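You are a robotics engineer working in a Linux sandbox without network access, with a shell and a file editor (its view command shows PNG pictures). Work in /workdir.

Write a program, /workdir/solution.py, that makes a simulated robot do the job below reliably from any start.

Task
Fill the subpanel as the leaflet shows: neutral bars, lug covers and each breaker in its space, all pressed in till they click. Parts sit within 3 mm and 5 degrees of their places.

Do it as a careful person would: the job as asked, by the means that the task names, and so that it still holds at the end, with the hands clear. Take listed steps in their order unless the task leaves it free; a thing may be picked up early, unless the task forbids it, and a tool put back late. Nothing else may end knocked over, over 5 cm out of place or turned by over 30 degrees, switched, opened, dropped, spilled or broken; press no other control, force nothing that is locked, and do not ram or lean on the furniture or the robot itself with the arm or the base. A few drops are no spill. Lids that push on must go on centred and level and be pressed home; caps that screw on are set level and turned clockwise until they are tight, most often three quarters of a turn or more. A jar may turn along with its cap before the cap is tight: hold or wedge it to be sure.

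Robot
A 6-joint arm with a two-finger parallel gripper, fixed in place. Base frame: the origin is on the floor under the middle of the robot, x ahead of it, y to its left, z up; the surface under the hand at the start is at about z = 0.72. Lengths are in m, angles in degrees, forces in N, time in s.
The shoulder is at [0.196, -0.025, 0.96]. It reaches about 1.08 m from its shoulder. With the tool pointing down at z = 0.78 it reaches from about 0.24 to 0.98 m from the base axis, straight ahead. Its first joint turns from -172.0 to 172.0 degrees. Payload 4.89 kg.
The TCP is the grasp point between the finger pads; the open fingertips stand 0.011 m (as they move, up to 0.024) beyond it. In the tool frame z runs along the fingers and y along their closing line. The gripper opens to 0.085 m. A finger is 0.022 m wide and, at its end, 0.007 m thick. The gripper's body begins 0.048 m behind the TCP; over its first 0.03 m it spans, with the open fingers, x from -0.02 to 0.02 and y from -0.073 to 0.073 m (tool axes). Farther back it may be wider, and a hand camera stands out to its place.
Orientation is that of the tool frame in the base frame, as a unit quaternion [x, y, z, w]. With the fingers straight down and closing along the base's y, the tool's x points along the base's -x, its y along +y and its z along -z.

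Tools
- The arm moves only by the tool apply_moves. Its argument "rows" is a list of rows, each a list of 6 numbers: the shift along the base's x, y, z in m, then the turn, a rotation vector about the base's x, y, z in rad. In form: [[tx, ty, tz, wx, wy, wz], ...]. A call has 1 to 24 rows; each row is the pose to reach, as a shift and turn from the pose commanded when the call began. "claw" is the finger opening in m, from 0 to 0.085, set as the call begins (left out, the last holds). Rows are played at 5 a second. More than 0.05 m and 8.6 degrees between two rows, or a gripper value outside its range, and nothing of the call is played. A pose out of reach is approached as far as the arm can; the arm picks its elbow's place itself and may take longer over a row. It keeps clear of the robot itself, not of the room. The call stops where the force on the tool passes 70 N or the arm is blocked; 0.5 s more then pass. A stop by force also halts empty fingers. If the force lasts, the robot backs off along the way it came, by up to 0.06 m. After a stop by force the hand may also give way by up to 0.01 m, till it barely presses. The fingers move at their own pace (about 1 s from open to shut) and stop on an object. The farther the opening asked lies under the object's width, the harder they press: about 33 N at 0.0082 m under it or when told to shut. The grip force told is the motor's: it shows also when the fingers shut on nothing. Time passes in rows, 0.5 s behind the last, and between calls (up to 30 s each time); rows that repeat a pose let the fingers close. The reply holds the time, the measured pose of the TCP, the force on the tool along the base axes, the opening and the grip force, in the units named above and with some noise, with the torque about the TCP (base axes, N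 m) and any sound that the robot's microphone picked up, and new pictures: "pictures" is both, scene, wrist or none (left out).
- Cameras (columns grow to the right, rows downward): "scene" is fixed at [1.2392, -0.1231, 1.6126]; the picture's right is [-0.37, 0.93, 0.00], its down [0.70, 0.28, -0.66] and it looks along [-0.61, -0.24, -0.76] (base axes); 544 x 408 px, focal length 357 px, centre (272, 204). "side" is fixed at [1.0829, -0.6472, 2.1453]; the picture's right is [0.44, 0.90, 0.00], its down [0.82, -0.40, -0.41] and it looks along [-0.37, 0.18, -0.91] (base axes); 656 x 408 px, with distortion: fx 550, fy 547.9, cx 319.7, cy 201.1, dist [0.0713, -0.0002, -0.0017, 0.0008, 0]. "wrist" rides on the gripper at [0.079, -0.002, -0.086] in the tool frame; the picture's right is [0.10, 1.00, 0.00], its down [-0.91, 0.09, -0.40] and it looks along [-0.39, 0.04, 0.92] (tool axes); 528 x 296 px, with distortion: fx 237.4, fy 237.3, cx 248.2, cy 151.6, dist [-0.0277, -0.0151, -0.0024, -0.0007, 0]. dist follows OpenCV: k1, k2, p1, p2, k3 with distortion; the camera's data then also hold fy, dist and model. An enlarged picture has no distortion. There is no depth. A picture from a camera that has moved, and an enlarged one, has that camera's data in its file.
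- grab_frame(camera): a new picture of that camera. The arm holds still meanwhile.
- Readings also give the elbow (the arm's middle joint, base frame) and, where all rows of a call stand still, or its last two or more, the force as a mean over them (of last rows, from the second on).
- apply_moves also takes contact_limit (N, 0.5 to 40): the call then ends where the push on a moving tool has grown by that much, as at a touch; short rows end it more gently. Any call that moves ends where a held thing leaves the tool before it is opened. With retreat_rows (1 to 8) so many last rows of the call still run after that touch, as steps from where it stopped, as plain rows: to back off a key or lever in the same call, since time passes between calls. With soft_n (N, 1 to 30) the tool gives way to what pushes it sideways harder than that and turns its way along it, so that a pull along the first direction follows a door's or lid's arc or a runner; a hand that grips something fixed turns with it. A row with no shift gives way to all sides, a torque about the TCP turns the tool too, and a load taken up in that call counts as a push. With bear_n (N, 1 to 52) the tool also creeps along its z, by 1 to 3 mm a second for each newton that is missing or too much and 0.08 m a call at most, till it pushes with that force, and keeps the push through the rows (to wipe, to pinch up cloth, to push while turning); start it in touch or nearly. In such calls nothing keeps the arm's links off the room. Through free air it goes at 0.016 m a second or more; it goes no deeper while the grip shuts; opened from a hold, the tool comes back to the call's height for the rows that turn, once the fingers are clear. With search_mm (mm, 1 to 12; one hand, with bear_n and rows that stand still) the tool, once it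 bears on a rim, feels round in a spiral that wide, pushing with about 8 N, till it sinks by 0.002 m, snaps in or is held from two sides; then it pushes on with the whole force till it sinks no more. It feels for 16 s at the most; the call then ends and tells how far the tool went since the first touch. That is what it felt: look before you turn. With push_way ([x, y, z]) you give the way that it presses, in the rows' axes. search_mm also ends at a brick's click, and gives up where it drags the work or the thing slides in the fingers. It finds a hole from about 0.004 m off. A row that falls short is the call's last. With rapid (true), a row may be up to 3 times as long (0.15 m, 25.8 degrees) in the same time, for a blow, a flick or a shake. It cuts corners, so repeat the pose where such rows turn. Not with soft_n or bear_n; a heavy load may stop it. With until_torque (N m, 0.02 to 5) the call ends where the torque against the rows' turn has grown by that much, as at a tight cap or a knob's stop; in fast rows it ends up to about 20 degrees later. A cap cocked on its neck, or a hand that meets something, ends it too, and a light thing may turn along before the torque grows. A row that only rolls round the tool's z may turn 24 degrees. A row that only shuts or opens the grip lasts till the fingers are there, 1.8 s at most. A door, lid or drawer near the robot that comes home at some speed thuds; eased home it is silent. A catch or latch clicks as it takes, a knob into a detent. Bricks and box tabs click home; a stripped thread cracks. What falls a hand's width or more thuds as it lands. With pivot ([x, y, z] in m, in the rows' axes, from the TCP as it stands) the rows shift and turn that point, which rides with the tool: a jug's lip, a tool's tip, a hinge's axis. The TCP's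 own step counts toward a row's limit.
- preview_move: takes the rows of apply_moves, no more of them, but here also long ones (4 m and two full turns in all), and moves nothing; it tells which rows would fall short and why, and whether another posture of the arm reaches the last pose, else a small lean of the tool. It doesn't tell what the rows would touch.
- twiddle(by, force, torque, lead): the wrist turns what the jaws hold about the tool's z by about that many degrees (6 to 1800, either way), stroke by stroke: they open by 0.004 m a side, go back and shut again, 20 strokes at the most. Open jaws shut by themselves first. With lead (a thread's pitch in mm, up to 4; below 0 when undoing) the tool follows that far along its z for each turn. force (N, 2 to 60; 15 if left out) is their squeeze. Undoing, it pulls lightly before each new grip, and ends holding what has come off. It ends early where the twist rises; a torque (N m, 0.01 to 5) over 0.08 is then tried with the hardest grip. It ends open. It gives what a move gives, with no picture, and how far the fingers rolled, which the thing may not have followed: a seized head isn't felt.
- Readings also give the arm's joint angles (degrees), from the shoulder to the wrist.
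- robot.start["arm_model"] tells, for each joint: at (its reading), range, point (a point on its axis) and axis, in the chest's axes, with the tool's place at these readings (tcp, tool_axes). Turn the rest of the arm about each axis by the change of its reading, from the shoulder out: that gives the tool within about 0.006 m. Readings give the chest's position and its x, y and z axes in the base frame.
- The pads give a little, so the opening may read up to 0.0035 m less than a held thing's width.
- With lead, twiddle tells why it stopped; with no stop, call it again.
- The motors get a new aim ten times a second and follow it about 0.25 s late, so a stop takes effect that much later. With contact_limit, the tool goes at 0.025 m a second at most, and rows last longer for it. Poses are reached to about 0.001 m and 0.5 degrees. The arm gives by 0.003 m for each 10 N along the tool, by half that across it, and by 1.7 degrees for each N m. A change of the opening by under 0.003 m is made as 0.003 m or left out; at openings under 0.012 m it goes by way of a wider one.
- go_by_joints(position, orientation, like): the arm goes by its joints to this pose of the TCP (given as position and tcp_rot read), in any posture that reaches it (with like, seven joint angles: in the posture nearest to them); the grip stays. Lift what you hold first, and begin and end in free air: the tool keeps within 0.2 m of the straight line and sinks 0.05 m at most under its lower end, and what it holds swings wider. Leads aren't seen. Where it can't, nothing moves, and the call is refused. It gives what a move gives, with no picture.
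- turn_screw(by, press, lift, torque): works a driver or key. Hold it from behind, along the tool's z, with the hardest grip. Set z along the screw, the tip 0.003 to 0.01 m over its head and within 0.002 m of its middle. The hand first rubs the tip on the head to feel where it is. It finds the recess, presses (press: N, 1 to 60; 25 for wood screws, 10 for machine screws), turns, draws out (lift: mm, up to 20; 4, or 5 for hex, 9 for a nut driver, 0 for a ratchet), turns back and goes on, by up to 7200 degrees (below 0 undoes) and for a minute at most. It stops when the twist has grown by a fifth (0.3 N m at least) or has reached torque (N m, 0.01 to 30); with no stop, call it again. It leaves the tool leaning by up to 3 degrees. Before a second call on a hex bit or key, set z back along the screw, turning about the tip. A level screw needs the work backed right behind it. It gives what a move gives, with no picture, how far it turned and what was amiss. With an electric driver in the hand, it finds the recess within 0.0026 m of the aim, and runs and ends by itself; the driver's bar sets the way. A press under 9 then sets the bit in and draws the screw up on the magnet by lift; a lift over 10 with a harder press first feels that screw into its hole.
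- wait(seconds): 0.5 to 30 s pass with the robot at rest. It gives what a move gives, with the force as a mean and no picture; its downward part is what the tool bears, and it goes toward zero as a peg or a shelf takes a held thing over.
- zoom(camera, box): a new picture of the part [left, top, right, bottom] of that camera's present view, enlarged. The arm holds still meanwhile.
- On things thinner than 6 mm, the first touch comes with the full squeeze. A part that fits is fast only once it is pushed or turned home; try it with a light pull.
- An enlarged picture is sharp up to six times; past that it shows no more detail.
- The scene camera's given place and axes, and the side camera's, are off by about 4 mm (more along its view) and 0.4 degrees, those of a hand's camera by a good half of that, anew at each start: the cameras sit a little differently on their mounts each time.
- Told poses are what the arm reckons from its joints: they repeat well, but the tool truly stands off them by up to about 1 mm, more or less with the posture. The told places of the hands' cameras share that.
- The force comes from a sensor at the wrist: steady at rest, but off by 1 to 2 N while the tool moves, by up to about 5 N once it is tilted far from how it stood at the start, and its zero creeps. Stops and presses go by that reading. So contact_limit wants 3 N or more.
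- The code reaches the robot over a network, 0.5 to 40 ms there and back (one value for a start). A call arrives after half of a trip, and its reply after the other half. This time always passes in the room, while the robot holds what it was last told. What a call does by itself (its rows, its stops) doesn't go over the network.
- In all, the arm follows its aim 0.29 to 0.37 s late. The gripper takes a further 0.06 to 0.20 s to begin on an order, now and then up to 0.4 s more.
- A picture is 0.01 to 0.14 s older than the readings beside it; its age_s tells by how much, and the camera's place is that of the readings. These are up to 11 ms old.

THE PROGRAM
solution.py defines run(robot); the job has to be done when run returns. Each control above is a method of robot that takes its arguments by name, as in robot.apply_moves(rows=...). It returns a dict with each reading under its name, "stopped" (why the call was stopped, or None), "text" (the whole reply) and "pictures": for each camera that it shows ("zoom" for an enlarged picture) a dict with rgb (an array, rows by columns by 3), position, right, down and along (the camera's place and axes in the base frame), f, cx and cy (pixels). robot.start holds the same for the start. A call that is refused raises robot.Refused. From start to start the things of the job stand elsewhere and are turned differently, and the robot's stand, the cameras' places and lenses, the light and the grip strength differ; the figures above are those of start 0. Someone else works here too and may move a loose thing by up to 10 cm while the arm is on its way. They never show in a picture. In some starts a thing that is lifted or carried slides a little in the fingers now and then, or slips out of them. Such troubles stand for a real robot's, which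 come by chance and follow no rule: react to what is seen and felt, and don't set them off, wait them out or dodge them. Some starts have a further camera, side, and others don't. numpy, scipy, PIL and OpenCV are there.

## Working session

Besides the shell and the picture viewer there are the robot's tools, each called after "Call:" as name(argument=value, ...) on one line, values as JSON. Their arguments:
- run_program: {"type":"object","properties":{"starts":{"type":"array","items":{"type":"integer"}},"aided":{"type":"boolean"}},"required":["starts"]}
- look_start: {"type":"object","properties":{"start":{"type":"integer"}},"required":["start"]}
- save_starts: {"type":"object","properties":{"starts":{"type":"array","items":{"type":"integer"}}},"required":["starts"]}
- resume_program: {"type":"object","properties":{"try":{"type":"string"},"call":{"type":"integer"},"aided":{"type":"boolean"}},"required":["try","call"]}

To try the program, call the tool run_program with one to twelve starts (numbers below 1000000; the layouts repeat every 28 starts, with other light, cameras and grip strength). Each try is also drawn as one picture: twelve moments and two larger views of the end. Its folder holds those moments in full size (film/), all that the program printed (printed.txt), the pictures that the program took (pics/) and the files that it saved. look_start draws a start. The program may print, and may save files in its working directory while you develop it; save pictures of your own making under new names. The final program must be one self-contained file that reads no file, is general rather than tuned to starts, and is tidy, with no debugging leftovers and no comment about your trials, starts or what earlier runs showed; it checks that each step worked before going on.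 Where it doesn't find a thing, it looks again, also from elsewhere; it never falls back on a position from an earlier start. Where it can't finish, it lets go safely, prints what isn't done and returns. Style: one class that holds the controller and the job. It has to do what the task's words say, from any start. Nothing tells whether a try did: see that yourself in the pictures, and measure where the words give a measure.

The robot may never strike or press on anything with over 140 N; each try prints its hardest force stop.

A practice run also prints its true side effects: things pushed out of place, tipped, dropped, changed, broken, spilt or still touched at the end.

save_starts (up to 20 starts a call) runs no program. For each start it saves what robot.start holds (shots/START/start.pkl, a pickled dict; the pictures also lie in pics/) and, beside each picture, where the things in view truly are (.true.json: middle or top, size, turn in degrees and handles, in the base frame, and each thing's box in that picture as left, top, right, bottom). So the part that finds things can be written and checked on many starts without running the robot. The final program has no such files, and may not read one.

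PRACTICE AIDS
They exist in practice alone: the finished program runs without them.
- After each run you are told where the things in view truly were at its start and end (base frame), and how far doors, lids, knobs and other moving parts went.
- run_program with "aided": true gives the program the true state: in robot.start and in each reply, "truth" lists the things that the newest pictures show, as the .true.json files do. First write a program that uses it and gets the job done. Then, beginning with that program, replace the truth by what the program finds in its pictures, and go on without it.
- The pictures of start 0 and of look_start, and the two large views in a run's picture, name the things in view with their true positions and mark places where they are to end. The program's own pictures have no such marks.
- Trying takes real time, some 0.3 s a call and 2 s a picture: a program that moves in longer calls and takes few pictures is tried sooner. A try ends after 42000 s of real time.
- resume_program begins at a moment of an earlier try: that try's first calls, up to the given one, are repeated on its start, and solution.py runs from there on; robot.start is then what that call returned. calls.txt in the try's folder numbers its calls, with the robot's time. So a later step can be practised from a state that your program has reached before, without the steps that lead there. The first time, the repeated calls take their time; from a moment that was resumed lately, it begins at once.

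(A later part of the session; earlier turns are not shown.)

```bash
s=s[:a]+'''        if re.search('PICK|DOWN|SEAT|DRAG',l): out.append(brief(l))
'''+s[b:]
s=s.replace("import t_plan,","from lg import brief,quiet\nimport t_plan,").replace("' '.join(k+","quiet(' '.join(k+").replace("groupby(out))[:900]","groupby(out)))[:700]")
open('tools/mock.py','w').write(s)
s=open('tools/embed.py').read().replace('doubted','looked_twice'); open('tools/embed.py','w').write(s)
s=open('tools/dv.py').read().replace('doubted','looked_twice'); open('tools/dv.py','w').write(s)
E
cat > tools/lg.py <<'E'
"""lg.py run.. : unusual events;  lg.py run c0 c1 : all lines of these calls"""
import sys,re
def short(l):
    l=re.sub(r'^\[\d+s c(\d+) v(\d+)\]',r'\1/\2',l.strip()); l=re.sub(r'np.int64|array|[\'"]|,(?= )|\.(?=[ \]])','',l); l=re.sub(r'\[ +','[',re.sub(' +',' ',l))
    l=l.replace('stopped in row','row').replace('; the commanded pose is now the measured one','').replace(' _c]',']').replace('the force on the tool passed its limit at','FORCE').replace('out of reach approached as far as the arm can:','REACH').replace('the held thing left the tool','SLIP')
    return re.sub(r'\(the readings are from af[^\[\]]*','',l)[:150]
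def brief(l):
    l=short(l).split(' ',1)[1]
    l=re.sub(r' \[(\S+) (\S+) \S+\]',lambda m:'@%d,%d'%(float(m[1])/10,float(m[2])/10),l)
    l=re.sub(r'PICK (\w\w)\w*',r'\1',l); l=re.sub(r' lean [012]\b| gap (30|2\d)|\+20','',l)
    return l.replace(' up ','^').replace(' lean ','L').replace(' gap ','g').replace(' w','w').replace('DOWN','>').replace('SEAT','>S')
def quiet(s): return re.sub(r'(^| )\w\w\^2@-?\d+,-?\d+w\d+(\+12)?>S(?= |$)','.',s.replace(' >','>'))
if __name__=='__main__':
  if len(sys.argv)>2 and sys.argv[2].isdigit():
    for l in open(f'/workdir/runs/{sys.argv[1]}/log.txt'):
        m=re.match(r'\[\d+s c(\d+)',l)
        if m and int(sys.argv[2])<=int(m[1])<=int(sys.argv[3]): print(short(l))
  else:
    for run in sys.argv[1:]:
        seen={}; out=[]; run=run.rstrip('/').split('/')[-1]
        for l in open(f'/workdir/runs/{run}/log.txt'):
            if not l.strip() or re.search(r'  at |  fit |  seat |clicked True|\] inspect|! \[.(stopped|heard: thud.,)|\^\^|~~|LEFT \[\]|bbccorrwbbrbwrbg',l): continue
            if re.search('PICK|DOWN|SEAT|DRAG',l): out.append(brief(l)); continue
            k=re.sub(r'[-\d.\s]','',l)[:45]; seen[k]=seen.get(k,0)+1
            if seen[k]<=3: out.append('{%s}'%re.sub(r'(parts of \d+).*',r'\1',short(l)).replace(' parts of ','/'))
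        print(run,quiet(' '.join(out))[:2200],{k[3:25]:n for k,n in seen.items() if n>3} or '')
E
python3 dev/build.py dev dev/x_full.py; export OMP_NUM_THREADS=1 OPENBLAS_NUM_THREADS=1; echo 15 24 23 27 2 5 | xargs -n1 -P2 timeout 280 python3 tools/mock.py 2>&1 | tail -20
```

```text
15 16/16 3s c308 ... co^2@23,13L30w26+12g19>SL30... wh^0@-42,-13L30w72+13g12>^2@-50,1L60..... wh^0@24,-18L11w72+13>^0@48,18L30 wh^0@49,21L45w72+13>^2@49,21L45. re^0@-25,-16L13w72+13>^0@-52,10L15 re^0@-50,7L30w72+13g19>^2@-50,10L60...
24 16/16 10s c319 ba^1@29,11w18+12g19>^3@42,26L90 ba^3@42,25L75w12g15>SL15 DRAG bar@-30,6 by [27 29] DRAG bar@-27,9 by [40 2]L15 ba^1@-23,9L15w18+12>^3@29,25L75 ba^3@29,24L75w12g14>SL15 co^2@-30,10L15w27>SL15 co^5@49,18L45w27>^3@50,24L45 co^3@49,23L60w27>SL30.. re^2@-32,-11w43g9>S.... bl^0@-45,6L43w75+6>^2@-51,9L60... bl^2@-38,-11L15w24>^2@-51,6L15..
27 15/16 7s c333 ba^2@29,10L15w12+12>SL15 ba^1@-36,12L15w18>^0@-41,25L75 ba^0@-42,24L45w12>^2@-41,25L45 ba^2@-41,25L15w12>SL15 co^2@28,14L15w26>SL15 co^5@-49,13L30w26>^1@-51,22L60 co^1@-50,22L30w26>^2@-45,26L60 co^2@-45,26L15w26>SL15...... re^2@37,-10w43g15>S. wh^0@-43,-11L15w74+11g9>^2@-51,12L75.. bl^0@-45,3L50w74+11>^2@-37,24L60 bl^2@-37,24w43g15 < no clear way [<lambda> pick pick approach travel] [-384.  244.   99.]> bl^2@-37,24w43g15 < no clear way [<lambda> pick pick approach travel] [-384.  244.  122.]> bl^2@-37,24w43g15 < no clear way [<lambda> pick pick approach travel] [-384.  244.  137.]> bl^2@-37,24w43g15 < no clear way [<lambda> pick pick approach travel] [-384.  244.  152.]> bl^2@-37,24w43g15 < 
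2 16/16 15s c327 ba^1@29,10w18+6>^0@-28,25L90g18 ba^0@-28,24L45w12>^2@-40,25L45 ba^2@-40,25L15w12>SL15 DRAG bar@-28,7 by [37 15] ba^4@-24,9w18>^0@31,25L90 ba^0@31,24L75w12>SL15 co^2@-42,7L15w27>SL15 co^2@40,16w27g18>S....... bl^2@38,-11w44g12>S DRAGwhite@-45,-14 by [44 55]L30 wh^0@-40,-8L15w76+9g9>^0@-46,21L15 wh^0@-50,23L30w76+9>^2@-51,6L60. re^2@-32,-11L14w25>^2@-51,7L15...
23 15/16 40s c356 ba^1@27,11L15w17>^0@49,28L75 ba^0@50,27L75w11>SL15 DRAG bar@-31,14 by [36 -17]L15 DRAG bar@-28,12 by [-30 26]L15 DRAG bar@-31,15 by [30 -26]L15 DRAG bar@-28,12 by [-30 26]L15 DRAG bar@-31,15 by [30 -26]L15 DRAG bar@-28,12 by [-30 26]L15 DRAG bar@-31,15 by [30 -26]L15 DRAG bar@-28,12 by [-30 26]L15 DRAG bar@-31,15 by [30 -26]L15 DRAG cover@-44,-2 by [-36 17]L15 co^2@-47,-1L15w25+12g17>SL15 DRAG cover@38,17 by [30 -26]L15 co^0@41,14w25>^0@49,6 co^0@50,7L30w25>^2@45,24L60 co^2@45,24L15w25>SL15.... bl^2@-31,-10w41g5>S... wh^2@-36,-10L15w23g17>^2@-50,18L15. re^0@34,15L45w72+13>^2@49,21L45. bl^0@-43,4L24w72+13g13>^2@-50,4L45 bl^2@-50,4w41g17>S.
5 16/16 23s c312 . DRAG bar@-28,9 by [40 -3]L15 DRAG bar@-24,9 by [-18 36]L15 DRAG bar@-26,13 by [3 40]L15 ba^4@-26,17L45w17+6>^0@-28,24L45 ba^0@-29,24L75w11>SL15 co^2@-37,7L15w26+12>SL15 co^2@43,12L27w26+12>S... wh^0@35,18L36w72+13>^0@44,20L30 wh^0@45,23L30w72+13>^2@45,23L60..... DRAGwhite@-41,-15 by [63 31]L30g19 wh^0@-35,-12L30w72+13g6>^2@-50,18L60....
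```

```bash
cd /workdir && wc -l dev/*.py tools/*.py
```

```text
   112 dev/1_geom.py
   144 dev/2_shapes.py
   278 dev/3_vision.py
   322 dev/4_parts.py
   149 dev/5_arm.py
    92 dev/6_grips.py
   293 dev/7_job.py
   271 dev/8_job.py
   289 dev/9_job.py
    50 dev/base0.py
     7 dev/build.py
  1950 dev/lib.py
    27 dev/rec.py
    14 dev/x_drag.py
    64 dev/x_full.py
    31 dev/x_leaf.py
    18 dev/x_probe.py
     9 dev/x_state.py
    25 dev/x_survey.py
    39 tools/cs.py
    76 tools/dv.py
     9 tools/ed.py
    16 tools/embed.py
    26 tools/geo.py
    24 tools/gt.py
    14 tools/lay.py
    26 tools/lg.py
    32 tools/lines.py
    14 tools/lv.py
    37 tools/m_panel.py
    30 tools/m_parts.py
    77 tools/meas.py
    42 tools/mock.py
    17 tools/mont.py
    17 tools/t_det.py
    16 tools/t_fit.py
    14 tools/t_hits.py
    16 tools/t_plan.py
     8 tools/truth.py
  4695 total
```

```bash
cd /workdir && cat dev/1_geom.py dev/2_shapes.py
```

```text
"""Fills the subpanel as its leaflet shows.

The panel and the parts are found by fitting box models to the edges and colours of several
pictures. A part that does not stand upright is turned up by setting it down and gripping it anew.
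Each part is measured in the hand, lowered into its seat and pressed until it clicks.

Poses are 4 x 4 matrices in the base frame, in metres. The tables of measures are in millimetres.
"""
import contextlib
import itertools
import re
from types import SimpleNamespace as Record

import cv2
import numpy as np
from scipy.spatial.transform import Rotation

MM = 0.001
X, Y, Z = np.eye(3)


# ---------------------------------------------------------------- geometry

def frame(rotation=np.eye(3), place=np.zeros(3)):
    """One pose, or a stack of poses, from rotations and places."""
    rotation, place = np.asarray(rotation, float), np.asarray(place, float)
    pose = np.zeros(np.broadcast_shapes(rotation.shape[:-2], place.shape[:-1]) + (4, 4))
    pose[..., :3, :3], pose[..., :3, 3], pose[..., 3, 3] = rotation, place, 1
    return pose


def shift(place):
    return frame(place=place)


def spin(vector):
    """Rotation matrices from rotation vectors."""
    return Rotation.from_rotvec(vector).as_matrix()


def turn(axis, degrees):
    return spin(np.multiply.outer(np.radians(degrees), axis))


def spin_of(rotation):
    return Rotation.from_matrix(rotation).as_rotvec()


def angle_between(a, b):
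    """The angle in degrees between the orientations of two poses."""
    trace = np.sum(a[..., :3, :3] * b[..., :3, :3], axis=(-1, -2))
    return np.degrees(np.arccos(np.clip((trace - 1) / 2, -1, 1)))


def length(vectors):
    return np.linalg.norm(vectors, axis=-1)


def unit(vectors):
    return vectors / np.maximum(length(vectors), 1e-12)[..., None]


def inverse(pose):
    return np.linalg.inv(pose)


def apply(pose, points):
    """Points carried by a pose; a stack of poses gives a stack of point sets."""
    points = np.asarray(points, float)
    if points.ndim == 1:
        return pose[..., :3, :3] @ points + pose[..., :3, 3]
    return points @ np.swapaxes(pose[..., :3, :3], -1, -2) + pose[..., None, :3, 3]


def swing(a, b):
    """The least rotation that takes the direction a to the direction b."""
    axis = np.cross(a, b)
    return spin(unit(axis) * np.arctan2(length(axis), a @ b))


def nudged(pose, step, pivot):
    """The pose after a shift step[:3] and a turn step[3:] about the pivot."""
    rotation = spin(step[..., 3:6])
    return frame(rotation, pivot + step[..., :3] - rotation @ pivot) @ pose


def motion(a, b):
    """The shift and turn that lead from one pose to another, or to each of a stack."""
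    return np.concatenate([b[..., :3, 3] - a[:3, 3], spin_of(b[..., :3, :3] @ a[:3, :3].T)], -1)


def corners(box):
    """The eight corners of a box given as rows of (low, high)."""
    return np.array(list(itertools.product(*box)))


def inside(points, boxes):
    points = points[:, None]
    return ((points > boxes[:, :, 0]) & (points < boxes[:, :, 1])).all(2).any(1)


def hidden(points, eye, boxes, skin=0.4 * MM):
    """Which of the points have one of the boxes between them and the eye."""
    boxes = boxes[(np.diff(boxes)[..., 0] > 2 * skin).all(1)]
    ray = eye - points
    ray = 1 / np.where(abs(ray) < 1e-9, 1e-9, ray)
    enter, leave = 0.0, 1.0
    for axis in range(3):
        a = (boxes[:, axis, 0] + skin - points[:, axis, None]) * ray[:, axis, None]
        b = (boxes[:, axis, 1] - skin - points[:, axis, None]) * ray[:, axis, None]
        enter, leave = np.maximum(enter, np.minimum(a, b)), np.minimum(leave, np.maximum(a, b))
    return (enter < leave).any(1)


# ---------------------------------------------------------------- shapes
# The panel's frame lies on the board under its middle: x along the row of spaces, y to the leaflet.

PITCH, SPACES = 25.4, 14
PAN_TOP, BOARD_THICKNESS = 22.0, 15.0
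BOARD_HEIGHT = 0.735  # roughly, in metres: a first guess for the cameras
LUGS = ((-140, 88, 39), (-65, 88, 39))
HOLDERS = ((-90, -92, 44), (90, -92, 44))
ENTRIES = {"bar": 5.6, "cover": 18.8, "breaker": 12.0}  # how far over its seat a part meets its guides
POLES = {"red": 1, "blue": 1, "white": 1, "orange": 2, "green": 2}


def block(x, y, half_x, half_y, low, high, colour=None):
    return ((x - half_x, x + half_x), (y - half_y, y + half_y), (low, high)), colour


def panel_design():
    blocks = [block(0, 0, 210.4, 128.2, 0, 4, "steel"), block(0, 0, 183.3, 44, 4, PAN_TOP, "black"),
              block(0, -51, 183.3, 7, 4, PAN_TOP, "black"),
              block(105, 89.1, 65.2, 23.2, 4, 4.2, "white"),
              block(0, -51.15, 178.1, 6.25, PAN_TOP, PAN_TOP + 0.15, "white")]
    for side in (-1, 1):
        blocks += [block(side * 209.1, 0, 1.3, 128.2, 4, 68.6, "steel"),
                   block(0, side * 126.9, 210.4, 1.3, 4, 68.6, "steel"),
                   block(side * 180.65, 0, 2.65, 44, PAN_TOP, 32.2, "black"),
                   block(0, side * 41.35, 183.3, 2.65, PAN_TOP, 32.2, "black")]
        for x, y, z in HOLDERS:
            blocks += [block(x + side * 52.3, y, 2.2, 10.7, z, 49.6, "black"),
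                       block(x, y + side * 8.45, 54.5, 2.25, z, 49.6, "black")]
    blocks += [block(x, y, 54.5, 10.7, 4, z, "black") for x, y, z in HOLDERS]
    blocks += [block(x, y, 17.6, 17.6, 4, 38.8, "black") for x, y, _ in LUGS]
    blocks += [block(x, y, 10.1, 10.1, 38.8, 55.3, "steel") for x, y, _ in LUGS]
    blocks += [block((k - 6.5) * PITCH, 23.1, 1.4, 9.8, PAN_TOP, 34, "brass") for k in range(SPACES)]
    return blocks, [((x, y, 57.8), Z, 4.25, "black") for x, y, _ in LUGS]


def board_design():
    """The board under the panel, with its corner brackets and the cleats beside the parts' slots."""
    blocks = [block(0, 0, 450, 170, -BOARD_THICKNESS, 0)]
    slots = [(283, 0, 28.5), (355.5, 0, 15.5), (414.5, 0, 15.5)] + [(x, -112, 15.5) for x in (271, 330, 389.5)]
    for side, edge in itertools.product((-1, 1), repeat=2):
        blocks += [block(side * 217, edge * 111, 6, 30, 0, 13), block(side * 193, edge * 135, 30, 6, 0, 13)]
        blocks += [block(side * x + edge * half, y, 2, 20, 0, 5.5) for x, y, half in slots]
        blocks += [block(side * x, 105 + edge * 9, 5, 2, 0, 5.5) for x in (265, 345)]
    return np.array([box for box, _ in blocks], float)


def leaflet_design():
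    """The sheet, from the middle of its lower edge, and the frames that are printed on it."""
    frames = [block(x, y, 50.25, 65.75, 0, 0.15, "white") for x in np.arange(-1.5, 2) * 100.5 for y in (70.5, 202)]
    return [block(0, 148.5, 210, 148.5, -5, 0, "white")] + frames, []


def breaker_design(colour):
    poles, case = POLES[colour], "white" if colour == "white" else "black"
    half = poles * PITCH / 2 - 0.3
    blocks = [block(0, 0, half, 38, 0, 41.6, case), block(0, 0, half, 22, 41.6, 57.3, case),
              block(0, -4, half - 5.9, 3.6, 57.3, 67, "black" if colour == "white" else colour),
              block(0, 0, half, 22, 57.3, 57.5, colour)]
    dots = [(((k - (poles - 1) / 2) * PITCH, -30, 43.4), Z, 3.6, "brass") for k in range(poles)]
    if colour == "white":
        dots.append(((0, 12.5, 58.2), Z, 3.3, "yellow"))
    return blocks, dots


def bar_design():
    along = 10.5 * np.arange(-4, 5)
    holes = [((x, side * 6.05, 11), side * Y, 2.1, "black") for x in along for side in (-1, 1)]
    return [block(0, 0, 50, 6, 0, 18, "steel")], holes + [((x, 0, 19.6), Z, 2.7, "brass") for x in along]


def cover_design():
    walls = [block(side * 12, 0, 1.5, 13.5, 0, 19, "yellow") for side in (-1, 1)]
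    walls += [block(0, side * 12, 13.5, 1.5, 0, 19, "yellow") for side in (-1, 1)]
    return walls + [block(0, 0, 13.5, 13.5, 19, 23, "yellow")], []


def spaced(low, high, step):
    count = max(1, round((high - low) / step))
    return low + (np.arange(count) + 0.5) * (high - low) / count


def creases(boxes, step):
    """Points and directions along the edges of a body made of boxes; a thin box is a print on it."""
    points, ways = [], []
    solids = boxes[(np.diff(boxes)[..., 0] > 1).all(1)]
    for box, axis in itertools.product(boxes, range(3)):
        thin = box[2, 1] - box[2, 0] < 1
        if thin and axis == 2:
            continue
        spans = [box[0], box[1], box[2, 1:] if thin else box[2]]
        spans[axis] = spaced(*box[axis], step)
        line = np.array(list(itertools.product(*spans)))
        a, b = np.delete(np.eye(3), axis, 0) * 0.5
        filled = sum(inside(line + i * a + j * b, solids).astype(int) for i in (-1, 1) for j in (-1, 1))
        line = line[filled == 2 if thin else filled % 2 == 1]
        points.append(line)
        ways.append(np.tile(np.eye(3)[axis], (len(line), 1)))
    return np.vstack(points), np.vstack(ways)


def faces(boxes, colours, step):
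    """Points on the outer faces of a body made of boxes, with their normals and colours."""
    points, normals, paints = [], [], []
    for (box, colour), axis, side in itertools.product(zip(boxes, colours), range(3), (0, 1)):
        if box[2, 1] - box[2, 0] < 1 and (axis, side) != (2, 1):
            continue
        spans = [spaced(*span, step) for span in box]
        spans[axis] = box[axis, side:side + 1]
        normal = np.eye(3)[axis] * (2 * side - 1)
        grid = np.array(list(itertools.product(*spans)))
        grid = grid[~inside(grid + 0.1 * normal, boxes)]
        points += list(grid)
        normals += [normal] * len(grid)
        paints += [colour] * len(grid)
    return np.array(points), np.array(normals), np.array(paints)


def make_shape(kind, scale):
    """The model of a thing: its boxes, points on its edges and coloured points on its faces."""
    designs = {"panel": panel_design, "leaflet": leaflet_design, "bar": bar_design, "cover": cover_design}
    blocks, dots = designs[kind]() if kind in designs else breaker_design(kind)
    step = {"panel": 6.0, "leaflet": 12.0, "bar": 2.5, "cover": 2.0}.get(kind, 3.0)
    boxes = np.array([box for box, _ in blocks], float)
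    edges, ways = creases(boxes, step)
    if kind == "cover" or kind in POLES:
        top = boxes[-1:] if kind == "cover" else boxes[1:2]
        seam, along = creases(top, step)
        keep = (seam[:, 2] == top[0, 2, 0]) & ((along[:, 1] == 1) | (kind == "cover"))
        edges, ways = np.vstack([edges, seam[keep]]), np.vstack([ways, along[keep]])
    skin, normals, paints = faces(boxes, [colour for _, colour in blocks], 2 * step)
    for centre, normal, radius, colour in dots:
        spokes = turn(normal, np.arange(0, 360, 60)) @ X
        edges, ways = np.vstack([edges, centre + radius * spokes]), np.vstack([ways, np.cross(normal, spokes)])
        bare = length(skin - centre) > radius + 1.2
        skin, normals = np.vstack([skin[bare], centre]), np.vstack([normals[bare], normal])
        paints = np.append(paints[bare], colour)
    size = scale * MM
    bounds = size * np.stack([boxes[:, :, 0].min(0), boxes[:, :, 1].max(0)], 1)
    return Record(kind=kind, size=size, boxes=boxes * size, bounds=bounds, centre=bounds.mean(1), step=step * size,
                  edges=edges * size, ways=ways, skin=skin * size, normals=normals, paints=paints,
                  main_paints=sorted({colour for _, colour in blocks}))
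```

```bash
cd /workdir && cat dev/3_vision.py
```

```text
# ---------------------------------------------------------------- pictures

def make_view(picture, camera=None):
    """A picture without distortion, with its camera's pose and the maps that the fitting uses."""
    rgb = np.asarray(picture["rgb"], np.float32)
    axes = np.array([picture["right"], picture["down"], picture["along"]]).T
    return Record(rgb=rgb, log=np.log(cv2.GaussianBlur(rgb, (0, 0), 0.7) + 25),
                  pose=frame(spin(spin_of(axes)), picture["position"]), camera=camera, f=picture["f"],
                  centre=np.array([picture["cx"], picture["cy"]]) - 0.5,
                  extent=np.array(rgb.shape[1::-1]), blinds=[], maps={}, fresh=np.ones(rgb.shape[:2], np.float32))


def project(view, points):
    local = (points - view.pose[:3, 3]) @ view.pose[:3, :3]
    return view.centre + view.f * local[..., :2] / np.maximum(local[..., 2:], 0.01)


def in_picture(view, pixels, border=3):
    return ((pixels > border) & (pixels < view.extent - 1 - border)).all(-1)


def pixels_per_metre(view, point):
    return view.f / max((point - view.pose[:3, 3]) @ view.pose[:3, 2], 0.05)


def sample(image, pixels):
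    grid = np.asarray(pixels, np.float32).reshape(-1, pixels.shape[-2], 2)
    values = cv2.remap(image, grid, None, cv2.INTER_LINEAR, borderMode=cv2.BORDER_REPLICATE)
    return values.reshape(pixels.shape[:-1] + image.shape[2:])


def plane_grid(pose, xs, ys, height=0.0):
    """The points of a grid on a plane of the pose, by rows of y."""
    x, y = np.meshgrid(xs, ys)
    return apply(pose, np.stack([x, y, np.full_like(x, height)], -1))


def in_sight(view, points, others=(), border=3):
    """Which points lie in the picture, with neither the hand nor another body in front of them."""
    seen, eye = in_picture(view, project(view, points), border), view.pose[:3, 3]
    if not seen.any():
        return seen
    middle = points[seen].mean(0)
    reach, ray = length(points[seen] - middle).max(), eye - middle
    for pose, boxes in itertools.chain(view.blinds, others):
        offsets = apply(pose, boxes.mean(2)) - middle
        along = np.clip(offsets @ ray / (ray @ ray), 0, 1)
        near = length(offsets - along[:, None] * ray) < reach + length(np.diff(boxes)[..., 0]) / 2
        if near.any():
            back = inverse(pose)
            seen[seen] = ~hidden(apply(back, points[seen]), apply(back, eye), boxes[near])
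    return seen


def seen_edges(view, shape, pose, others=()):
    eye = apply(inverse(pose), view.pose[:3, 3])
    seen = in_sight(view, apply(pose, shape.edges), others)
    seen &= abs(np.sum(unit(eye - shape.edges) * shape.ways, 1)) < 0.96
    seen[seen] = ~hidden(shape.edges[seen], eye, shape.boxes, 0.15 * MM)
    return np.flatnonzero(seen)


def seen_skin(view, shape, pose, others=()):
    eye = apply(inverse(pose), view.pose[:3, 3])
    seen = np.sum(unit(eye - shape.skin) * shape.normals, 1) > 0.25
    seen[seen] = in_sight(view, apply(pose, shape.skin[seen]), others)
    seen[seen] = ~hidden(shape.skin[seen], eye, shape.boxes, 0.15 * MM)
    return np.flatnonzero(seen)


def edge_pixels(view, shape, pose, chosen):
    """The chosen edge points in the base frame and in the picture, and the edges' normals there."""
    points = apply(pose, shape.edges[chosen])
    pixels = project(view, points)
    along = unit(project(view, points + MM * shape.ways[chosen] @ pose[:3, :3].T) - pixels)
    return points, pixels, along[:, ::-1] * [1, -1]


def nearest_edges(view, pixels, normals, reach):
    """How far along each normal the likeliest edge lies, in pixels, and how clear it is (0 to 1)."""
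    steps = np.arange(-reach - 1.5, reach + 1.6, 0.5)
    line = pixels[:, None] + steps[:, None] * normals[:, None]
    aside = (normals[:, ::-1] * [1.5, -1.5])[:, None]
    profile = (sample(view.log, line - aside) + sample(view.log, line) + sample(view.log, line + aside)) / 3
    slope = length(profile[:, 2:] - profile[:, :-2])
    before, at, after, steps = slope[:, :-2], slope[:, 1:-1], slope[:, 2:], steps[2:-2]
    merit = ((at >= before) & (at > after)) * np.sqrt(np.minimum(at, 0.2)) * np.exp(-(steps / reach) ** 2)
    best = np.arange(len(pixels)), merit.argmax(1)
    bend = np.minimum(before[best] - 2 * at[best] + after[best], -1e-6)
    offsets = steps[best[1]] + np.clip(0.25 * (before[best] - after[best]) / bend, -0.5, 0.5)
    return offsets, (merit[best] > 0) * np.clip((at[best] - 0.02) / 0.08, 0, 1)


def strike_edges(mask, view, thing, others):
    """Clears a mask of the picture along the edges of a thing."""
    chosen = seen_edges(view, thing.shape, thing.pose, others)
    points, stretch = thing.shape.edges[chosen], 0.6 * thing.shape.step * thing.shape.ways[chosen]
    strokes = project(view, apply(thing.pose, np.stack([points - stretch, points + stretch], 1)))
    width = 3 + 1.5 * MM * min(pixels_per_metre(view, thing.pose[:3, 3]), view.f / 0.15)
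    cv2.polylines(mask, list(np.rint(strokes).astype(np.int32)), False, 0, int(width))


def edge_field(image):
    """The edges of a picture as vectors at twice their normals' angle; a clear edge has length 1."""
    sharp = image - cv2.GaussianBlur(image, (0, 0), 3)
    gx, gy = (cv2.Sobel(sharp, cv2.CV_32F, *order) / 8 for order in ((1, 0), (0, 1)))
    xx, yy, xy = (cv2.transform(product, np.ones((1, 3))) for product in (gx * gx, gy * gy, gx * gy))
    power = xx + yy
    return np.dstack([xx - yy, 2 * xy]) / (cv2.dilate(power, np.ones((5, 5))) + 0.03 ** 2)[..., None]


def doubled(normals):
    return np.stack([normals[..., 0] ** 2 - normals[..., 1] ** 2, 2 * normals[..., 0] * normals[..., 1]], -1)


def splat(spots, values, half, blur):
    """A square stencil that holds the values at the spots, which are given in cells from its middle."""
    bins = [np.arange(-half, half + 2) - 0.5] * 2
    stencil = np.histogram2d(spots[:, 1], spots[:, 0], bins, weights=values)[0]
    return cv2.GaussianBlur(stencil.astype(np.float32), (0, 0), blur)


def find_panel(view, shape, near, reach):
    """The best match of the panel's shades and edges around a point of the board: merit and pose."""
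    cell, half = 4 * MM, 70
    xs, ys = (np.arange(-reach - half * cell, reach + half * cell, cell) + at for at in near[:2])
    middle, eye = near + PAN_TOP * shape.size * Z, view.pose[:3, 3]
    height, level = near[2], middle[2]
    pixels = project(view, plane_grid(np.eye(4), xs, ys, level))
    flat = sample(cv2.GaussianBlur(view.log, (0, 0), 0.35 * cell * pixels_per_metre(view, middle)), pixels)
    grey, field = flat[..., 2].copy(), edge_field(flat) * in_picture(view, pixels)[..., None]
    usable = in_picture(view, pixels[half:-half, half:-half], 20)
    shades = np.select([shape.paints == "white", shape.paints == "steel"], [1.0, 0.6], 0.0)
    best = (-1.0, None)
    for yaws in (np.arange(0, 360, 3.0), np.arange(-3, 3.1, 0.5)):
        if best[1] is not None:
            middle, yaws = best[1][:3, 3], yaws + np.degrees(spin_of(best[1][:3, :3])[2])
        ray = eye - middle

        def cast(points):
            return (points[:, :2] - np.outer(points[:, 2], ray[:2] / ray[2])) / cell

        for rotation in turn(Z, yaws):
            pose, far = frame(rotation, (height - level) * Z), ray @ rotation
            facing = np.maximum(shape.normals @ unit(far), 0) * ~hidden(shape.skin, far, shape.boxes)
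            weight, shade = (splat(cast(apply(pose, shape.skin)), w, half, 1.2) for w in (facing, facing * shades))
            match = cv2.matchTemplate(grey, shade / np.maximum(weight, 1e-6), cv2.TM_CCOEFF_NORMED,
                                      mask=(weight > 0.04).astype(np.float32))
            seen = ~hidden(shape.edges, far, shape.boxes)
            ways = -doubled(unit(cast(shape.ways[seen] @ rotation.T))) / seen.sum()
            lines = np.dstack([splat(cast(apply(pose, shape.edges[seen])), w, half, 0.8) for w in ways.T])
            match = np.clip(np.nan_to_num(match), 0, 1) * cv2.matchTemplate(field, lines, cv2.TM_CCORR) * usable
            row, column = np.unravel_index(match.argmax(), match.shape)
            if match[row, column] > best[0]:
                best = match[row, column], frame(rotation, [xs[column + half], ys[row + half], height])
    return best


# ---------------------------------------------------------------- fitting

def blurred_field(view, blur):
    """The edge field, smoothed by about so many pixels."""
    level = int(np.clip(round(np.log2(blur)), 0, 4))
    if ("field", level) not in view.maps:
        if "field" not in view.maps:
            view.maps["field"] = edge_field(view.log)
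        sigma = 2.0 ** level
        view.maps["field", level] = cv2.GaussianBlur(view.maps["field"], (0, 0), sigma) * np.float32(1.4 * sigma)
    return view.maps["field", level]


def climb(merit, pose, pivot, spread, rounds, count=160):
    """Searches the poses around one for the highest merit, by drawing ever closer round the best."""
    random = np.random.default_rng(0)
    mean, cover = np.zeros(6), np.diag(np.square(spread) + 1e-12) if np.ndim(spread) == 1 else spread
    best = mean
    for _ in range(rounds):
        steps = mean + random.standard_normal((count, 6)) @ np.linalg.cholesky(cover).T
        steps[:2] = best, mean
        elite = steps[np.argsort(-merit(nudged(pose, steps, pivot)))[:count // 10]]
        cover = 0.25 * cover + 0.75 * (elite - mean).T @ (elite - mean) / len(elite)
        best, mean = elite[0], elite.mean(0)
    return nudged(pose, best, pivot)


def edge_merit(shape, pose, views, blur, others=(), most=120):
    """A function that rates stacks of poses near this one by how well their edges show."""
    terms = []
    for view in views:
        chosen = seen_edges(view, shape, pose, others)
        if len(chosen) > 5:
            stride = 1 + len(chosen) // most
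            points, _, normals = edge_pixels(view, shape, pose, chosen[::stride])
            field = blurred_field(view, blur * pixels_per_metre(view, points.mean(0)))
            terms.append((view, field, shape.edges[chosen[::stride]], doubled(normals), stride))
    total = max(1, sum(len(term[2]) * term[4] for term in terms))

    def merit(poses):
        rating = np.zeros(len(poses))
        for view, field, points, ways, weight in terms:
            match = np.sum(sample(field, project(view, apply(poses, points))) * ways, -1)
            rating += weight * np.minimum(match, 1).sum(-1)
        return rating / total
    return merit


def edge_equations(view, shape, pose, reach, others=()):
    """For each edge point in sight: where it is, which way and how far it should move, and a weight."""
    chosen = seen_edges(view, shape, pose, others)
    if len(chosen) < 3:
        return np.zeros((0, 3)), np.zeros((0, 3)), np.zeros(0), np.zeros(0)
    points, pixels, normals = edge_pixels(view, shape, pose, chosen)
    density = view.f / ((points - view.pose[:3, 3]) @ view.pose[:3, 2])
    span = max(2, round(reach * np.median(density)))
    offsets, clarity = nearest_edges(view, pixels, normals, span)
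    ways = np.column_stack([normals, -np.sum(normals * (pixels - view.centre), 1) / view.f]) @ view.pose[:3, :3].T
    weights = clarity / (1 + (offsets / (0.3 * span)) ** 2) / (1 + (1.5 / MM / density) ** 2)
    return points, ways, offsets / density, weights


def refine(shape, pose, views, reaches, others=(), freedom=np.eye(6)):
    """Draws a pose onto the edges in the pictures; freedom's columns are the motions allowed."""
    for reach in reaches:
        pivot = apply(pose, shape.centre)
        points, ways, gaps, weights = map(np.concatenate, zip(*(
            edge_equations(view, shape, pose, reach * MM, others) for view in views)))
        rows = np.hstack([ways, np.cross(points - pivot, ways)]) @ freedom
        damping = freedom.T @ np.diag([0.3] * 3 + [0.3 * 0.02 ** 2] * 3) @ freedom
        step = np.linalg.solve(rows.T * weights @ rows + damping, rows.T @ (weights * gaps))
        pose = nudged(pose, freedom @ step, pivot)
    return pose


def edge_support(shape, pose, views, others=()):
    """The share of the edges in sight that the pictures show in their place, and their number.

    Where a picture's edges are known to belong to something else, they count neither way.
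    """
    found = []
    for view in views:
        chosen = seen_edges(view, shape, pose, others)
        if len(chosen) >= 3:
            points, pixels, normals = edge_pixels(view, shape, pose, chosen)
            slack = np.hypot(0.8, 0.6 * MM * pixels_per_metre(view, points.mean(0)))
            offsets, clarity = nearest_edges(view, pixels, normals, max(2, round(1.5 * slack)))
            field = sample(blurred_field(view, 1), pixels + offsets[:, None] * normals)
            aligned = np.sum(unit(field) * doubled(normals), 1) > 0.7
            shown = aligned * np.minimum(2 * clarity, 1) * np.exp(-(offsets / slack) ** 4)
            found.append(shown[sample(view.fresh, pixels) > 0.5])
    found = np.concatenate(found) if found else np.zeros(0)
    return found.sum() / max(len(found), 1), len(found)


def adjust(pose, scale, views, reaches, mount, height=None):
    """Fits the panel's pose and scale, and the camera's error on its mount, to pictures of the panel.

    height is the panel's height where that is known by touch.
    """
    doubt = np.array([0.02, 0.02, 0.02 if height is None else 1e-6, 0.1, 0.05] + [0.0015] * 3 + [0.0025] * 3)
    for reach in reaches:
        shape, normal, right = make_shape("panel", scale), np.diag((2 * MM / doubt) ** 2), np.zeros(11)
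        right[2] = 0 if height is None else normal[2, 2] * (height - pose[2, 3])
        right[5:] = -normal[5:, 5:] @ np.r_[mount[:3, 3], spin_of(mount[:3, :3])]
        for view in views:
            points, ways, gaps, weights = edge_equations(view, shape, pose, reach * MM)
            arms, axes = points - pose[:3, 3], view.pose[:3, :3]
            rows = np.column_stack([ways, np.cross(arms, ways)[:, 2], np.sum(arms * ways, 1),
                                    -ways @ axes, -np.cross(points - view.pose[:3, 3], ways) @ axes])
            normal, right = normal + rows.T * weights @ rows, right + rows.T @ (weights * gaps)
        step = np.linalg.solve(normal, right)
        pose, scale = nudged(pose, np.r_[step[:3], 0, 0, step[3]], pose[:3, 3]), scale * (1 + step[4])
        change = frame(spin(step[8:]), step[5:8])
        mount = mount @ change
        for view in views:
            view.pose = view.pose @ change
    return pose, scale, mount
```

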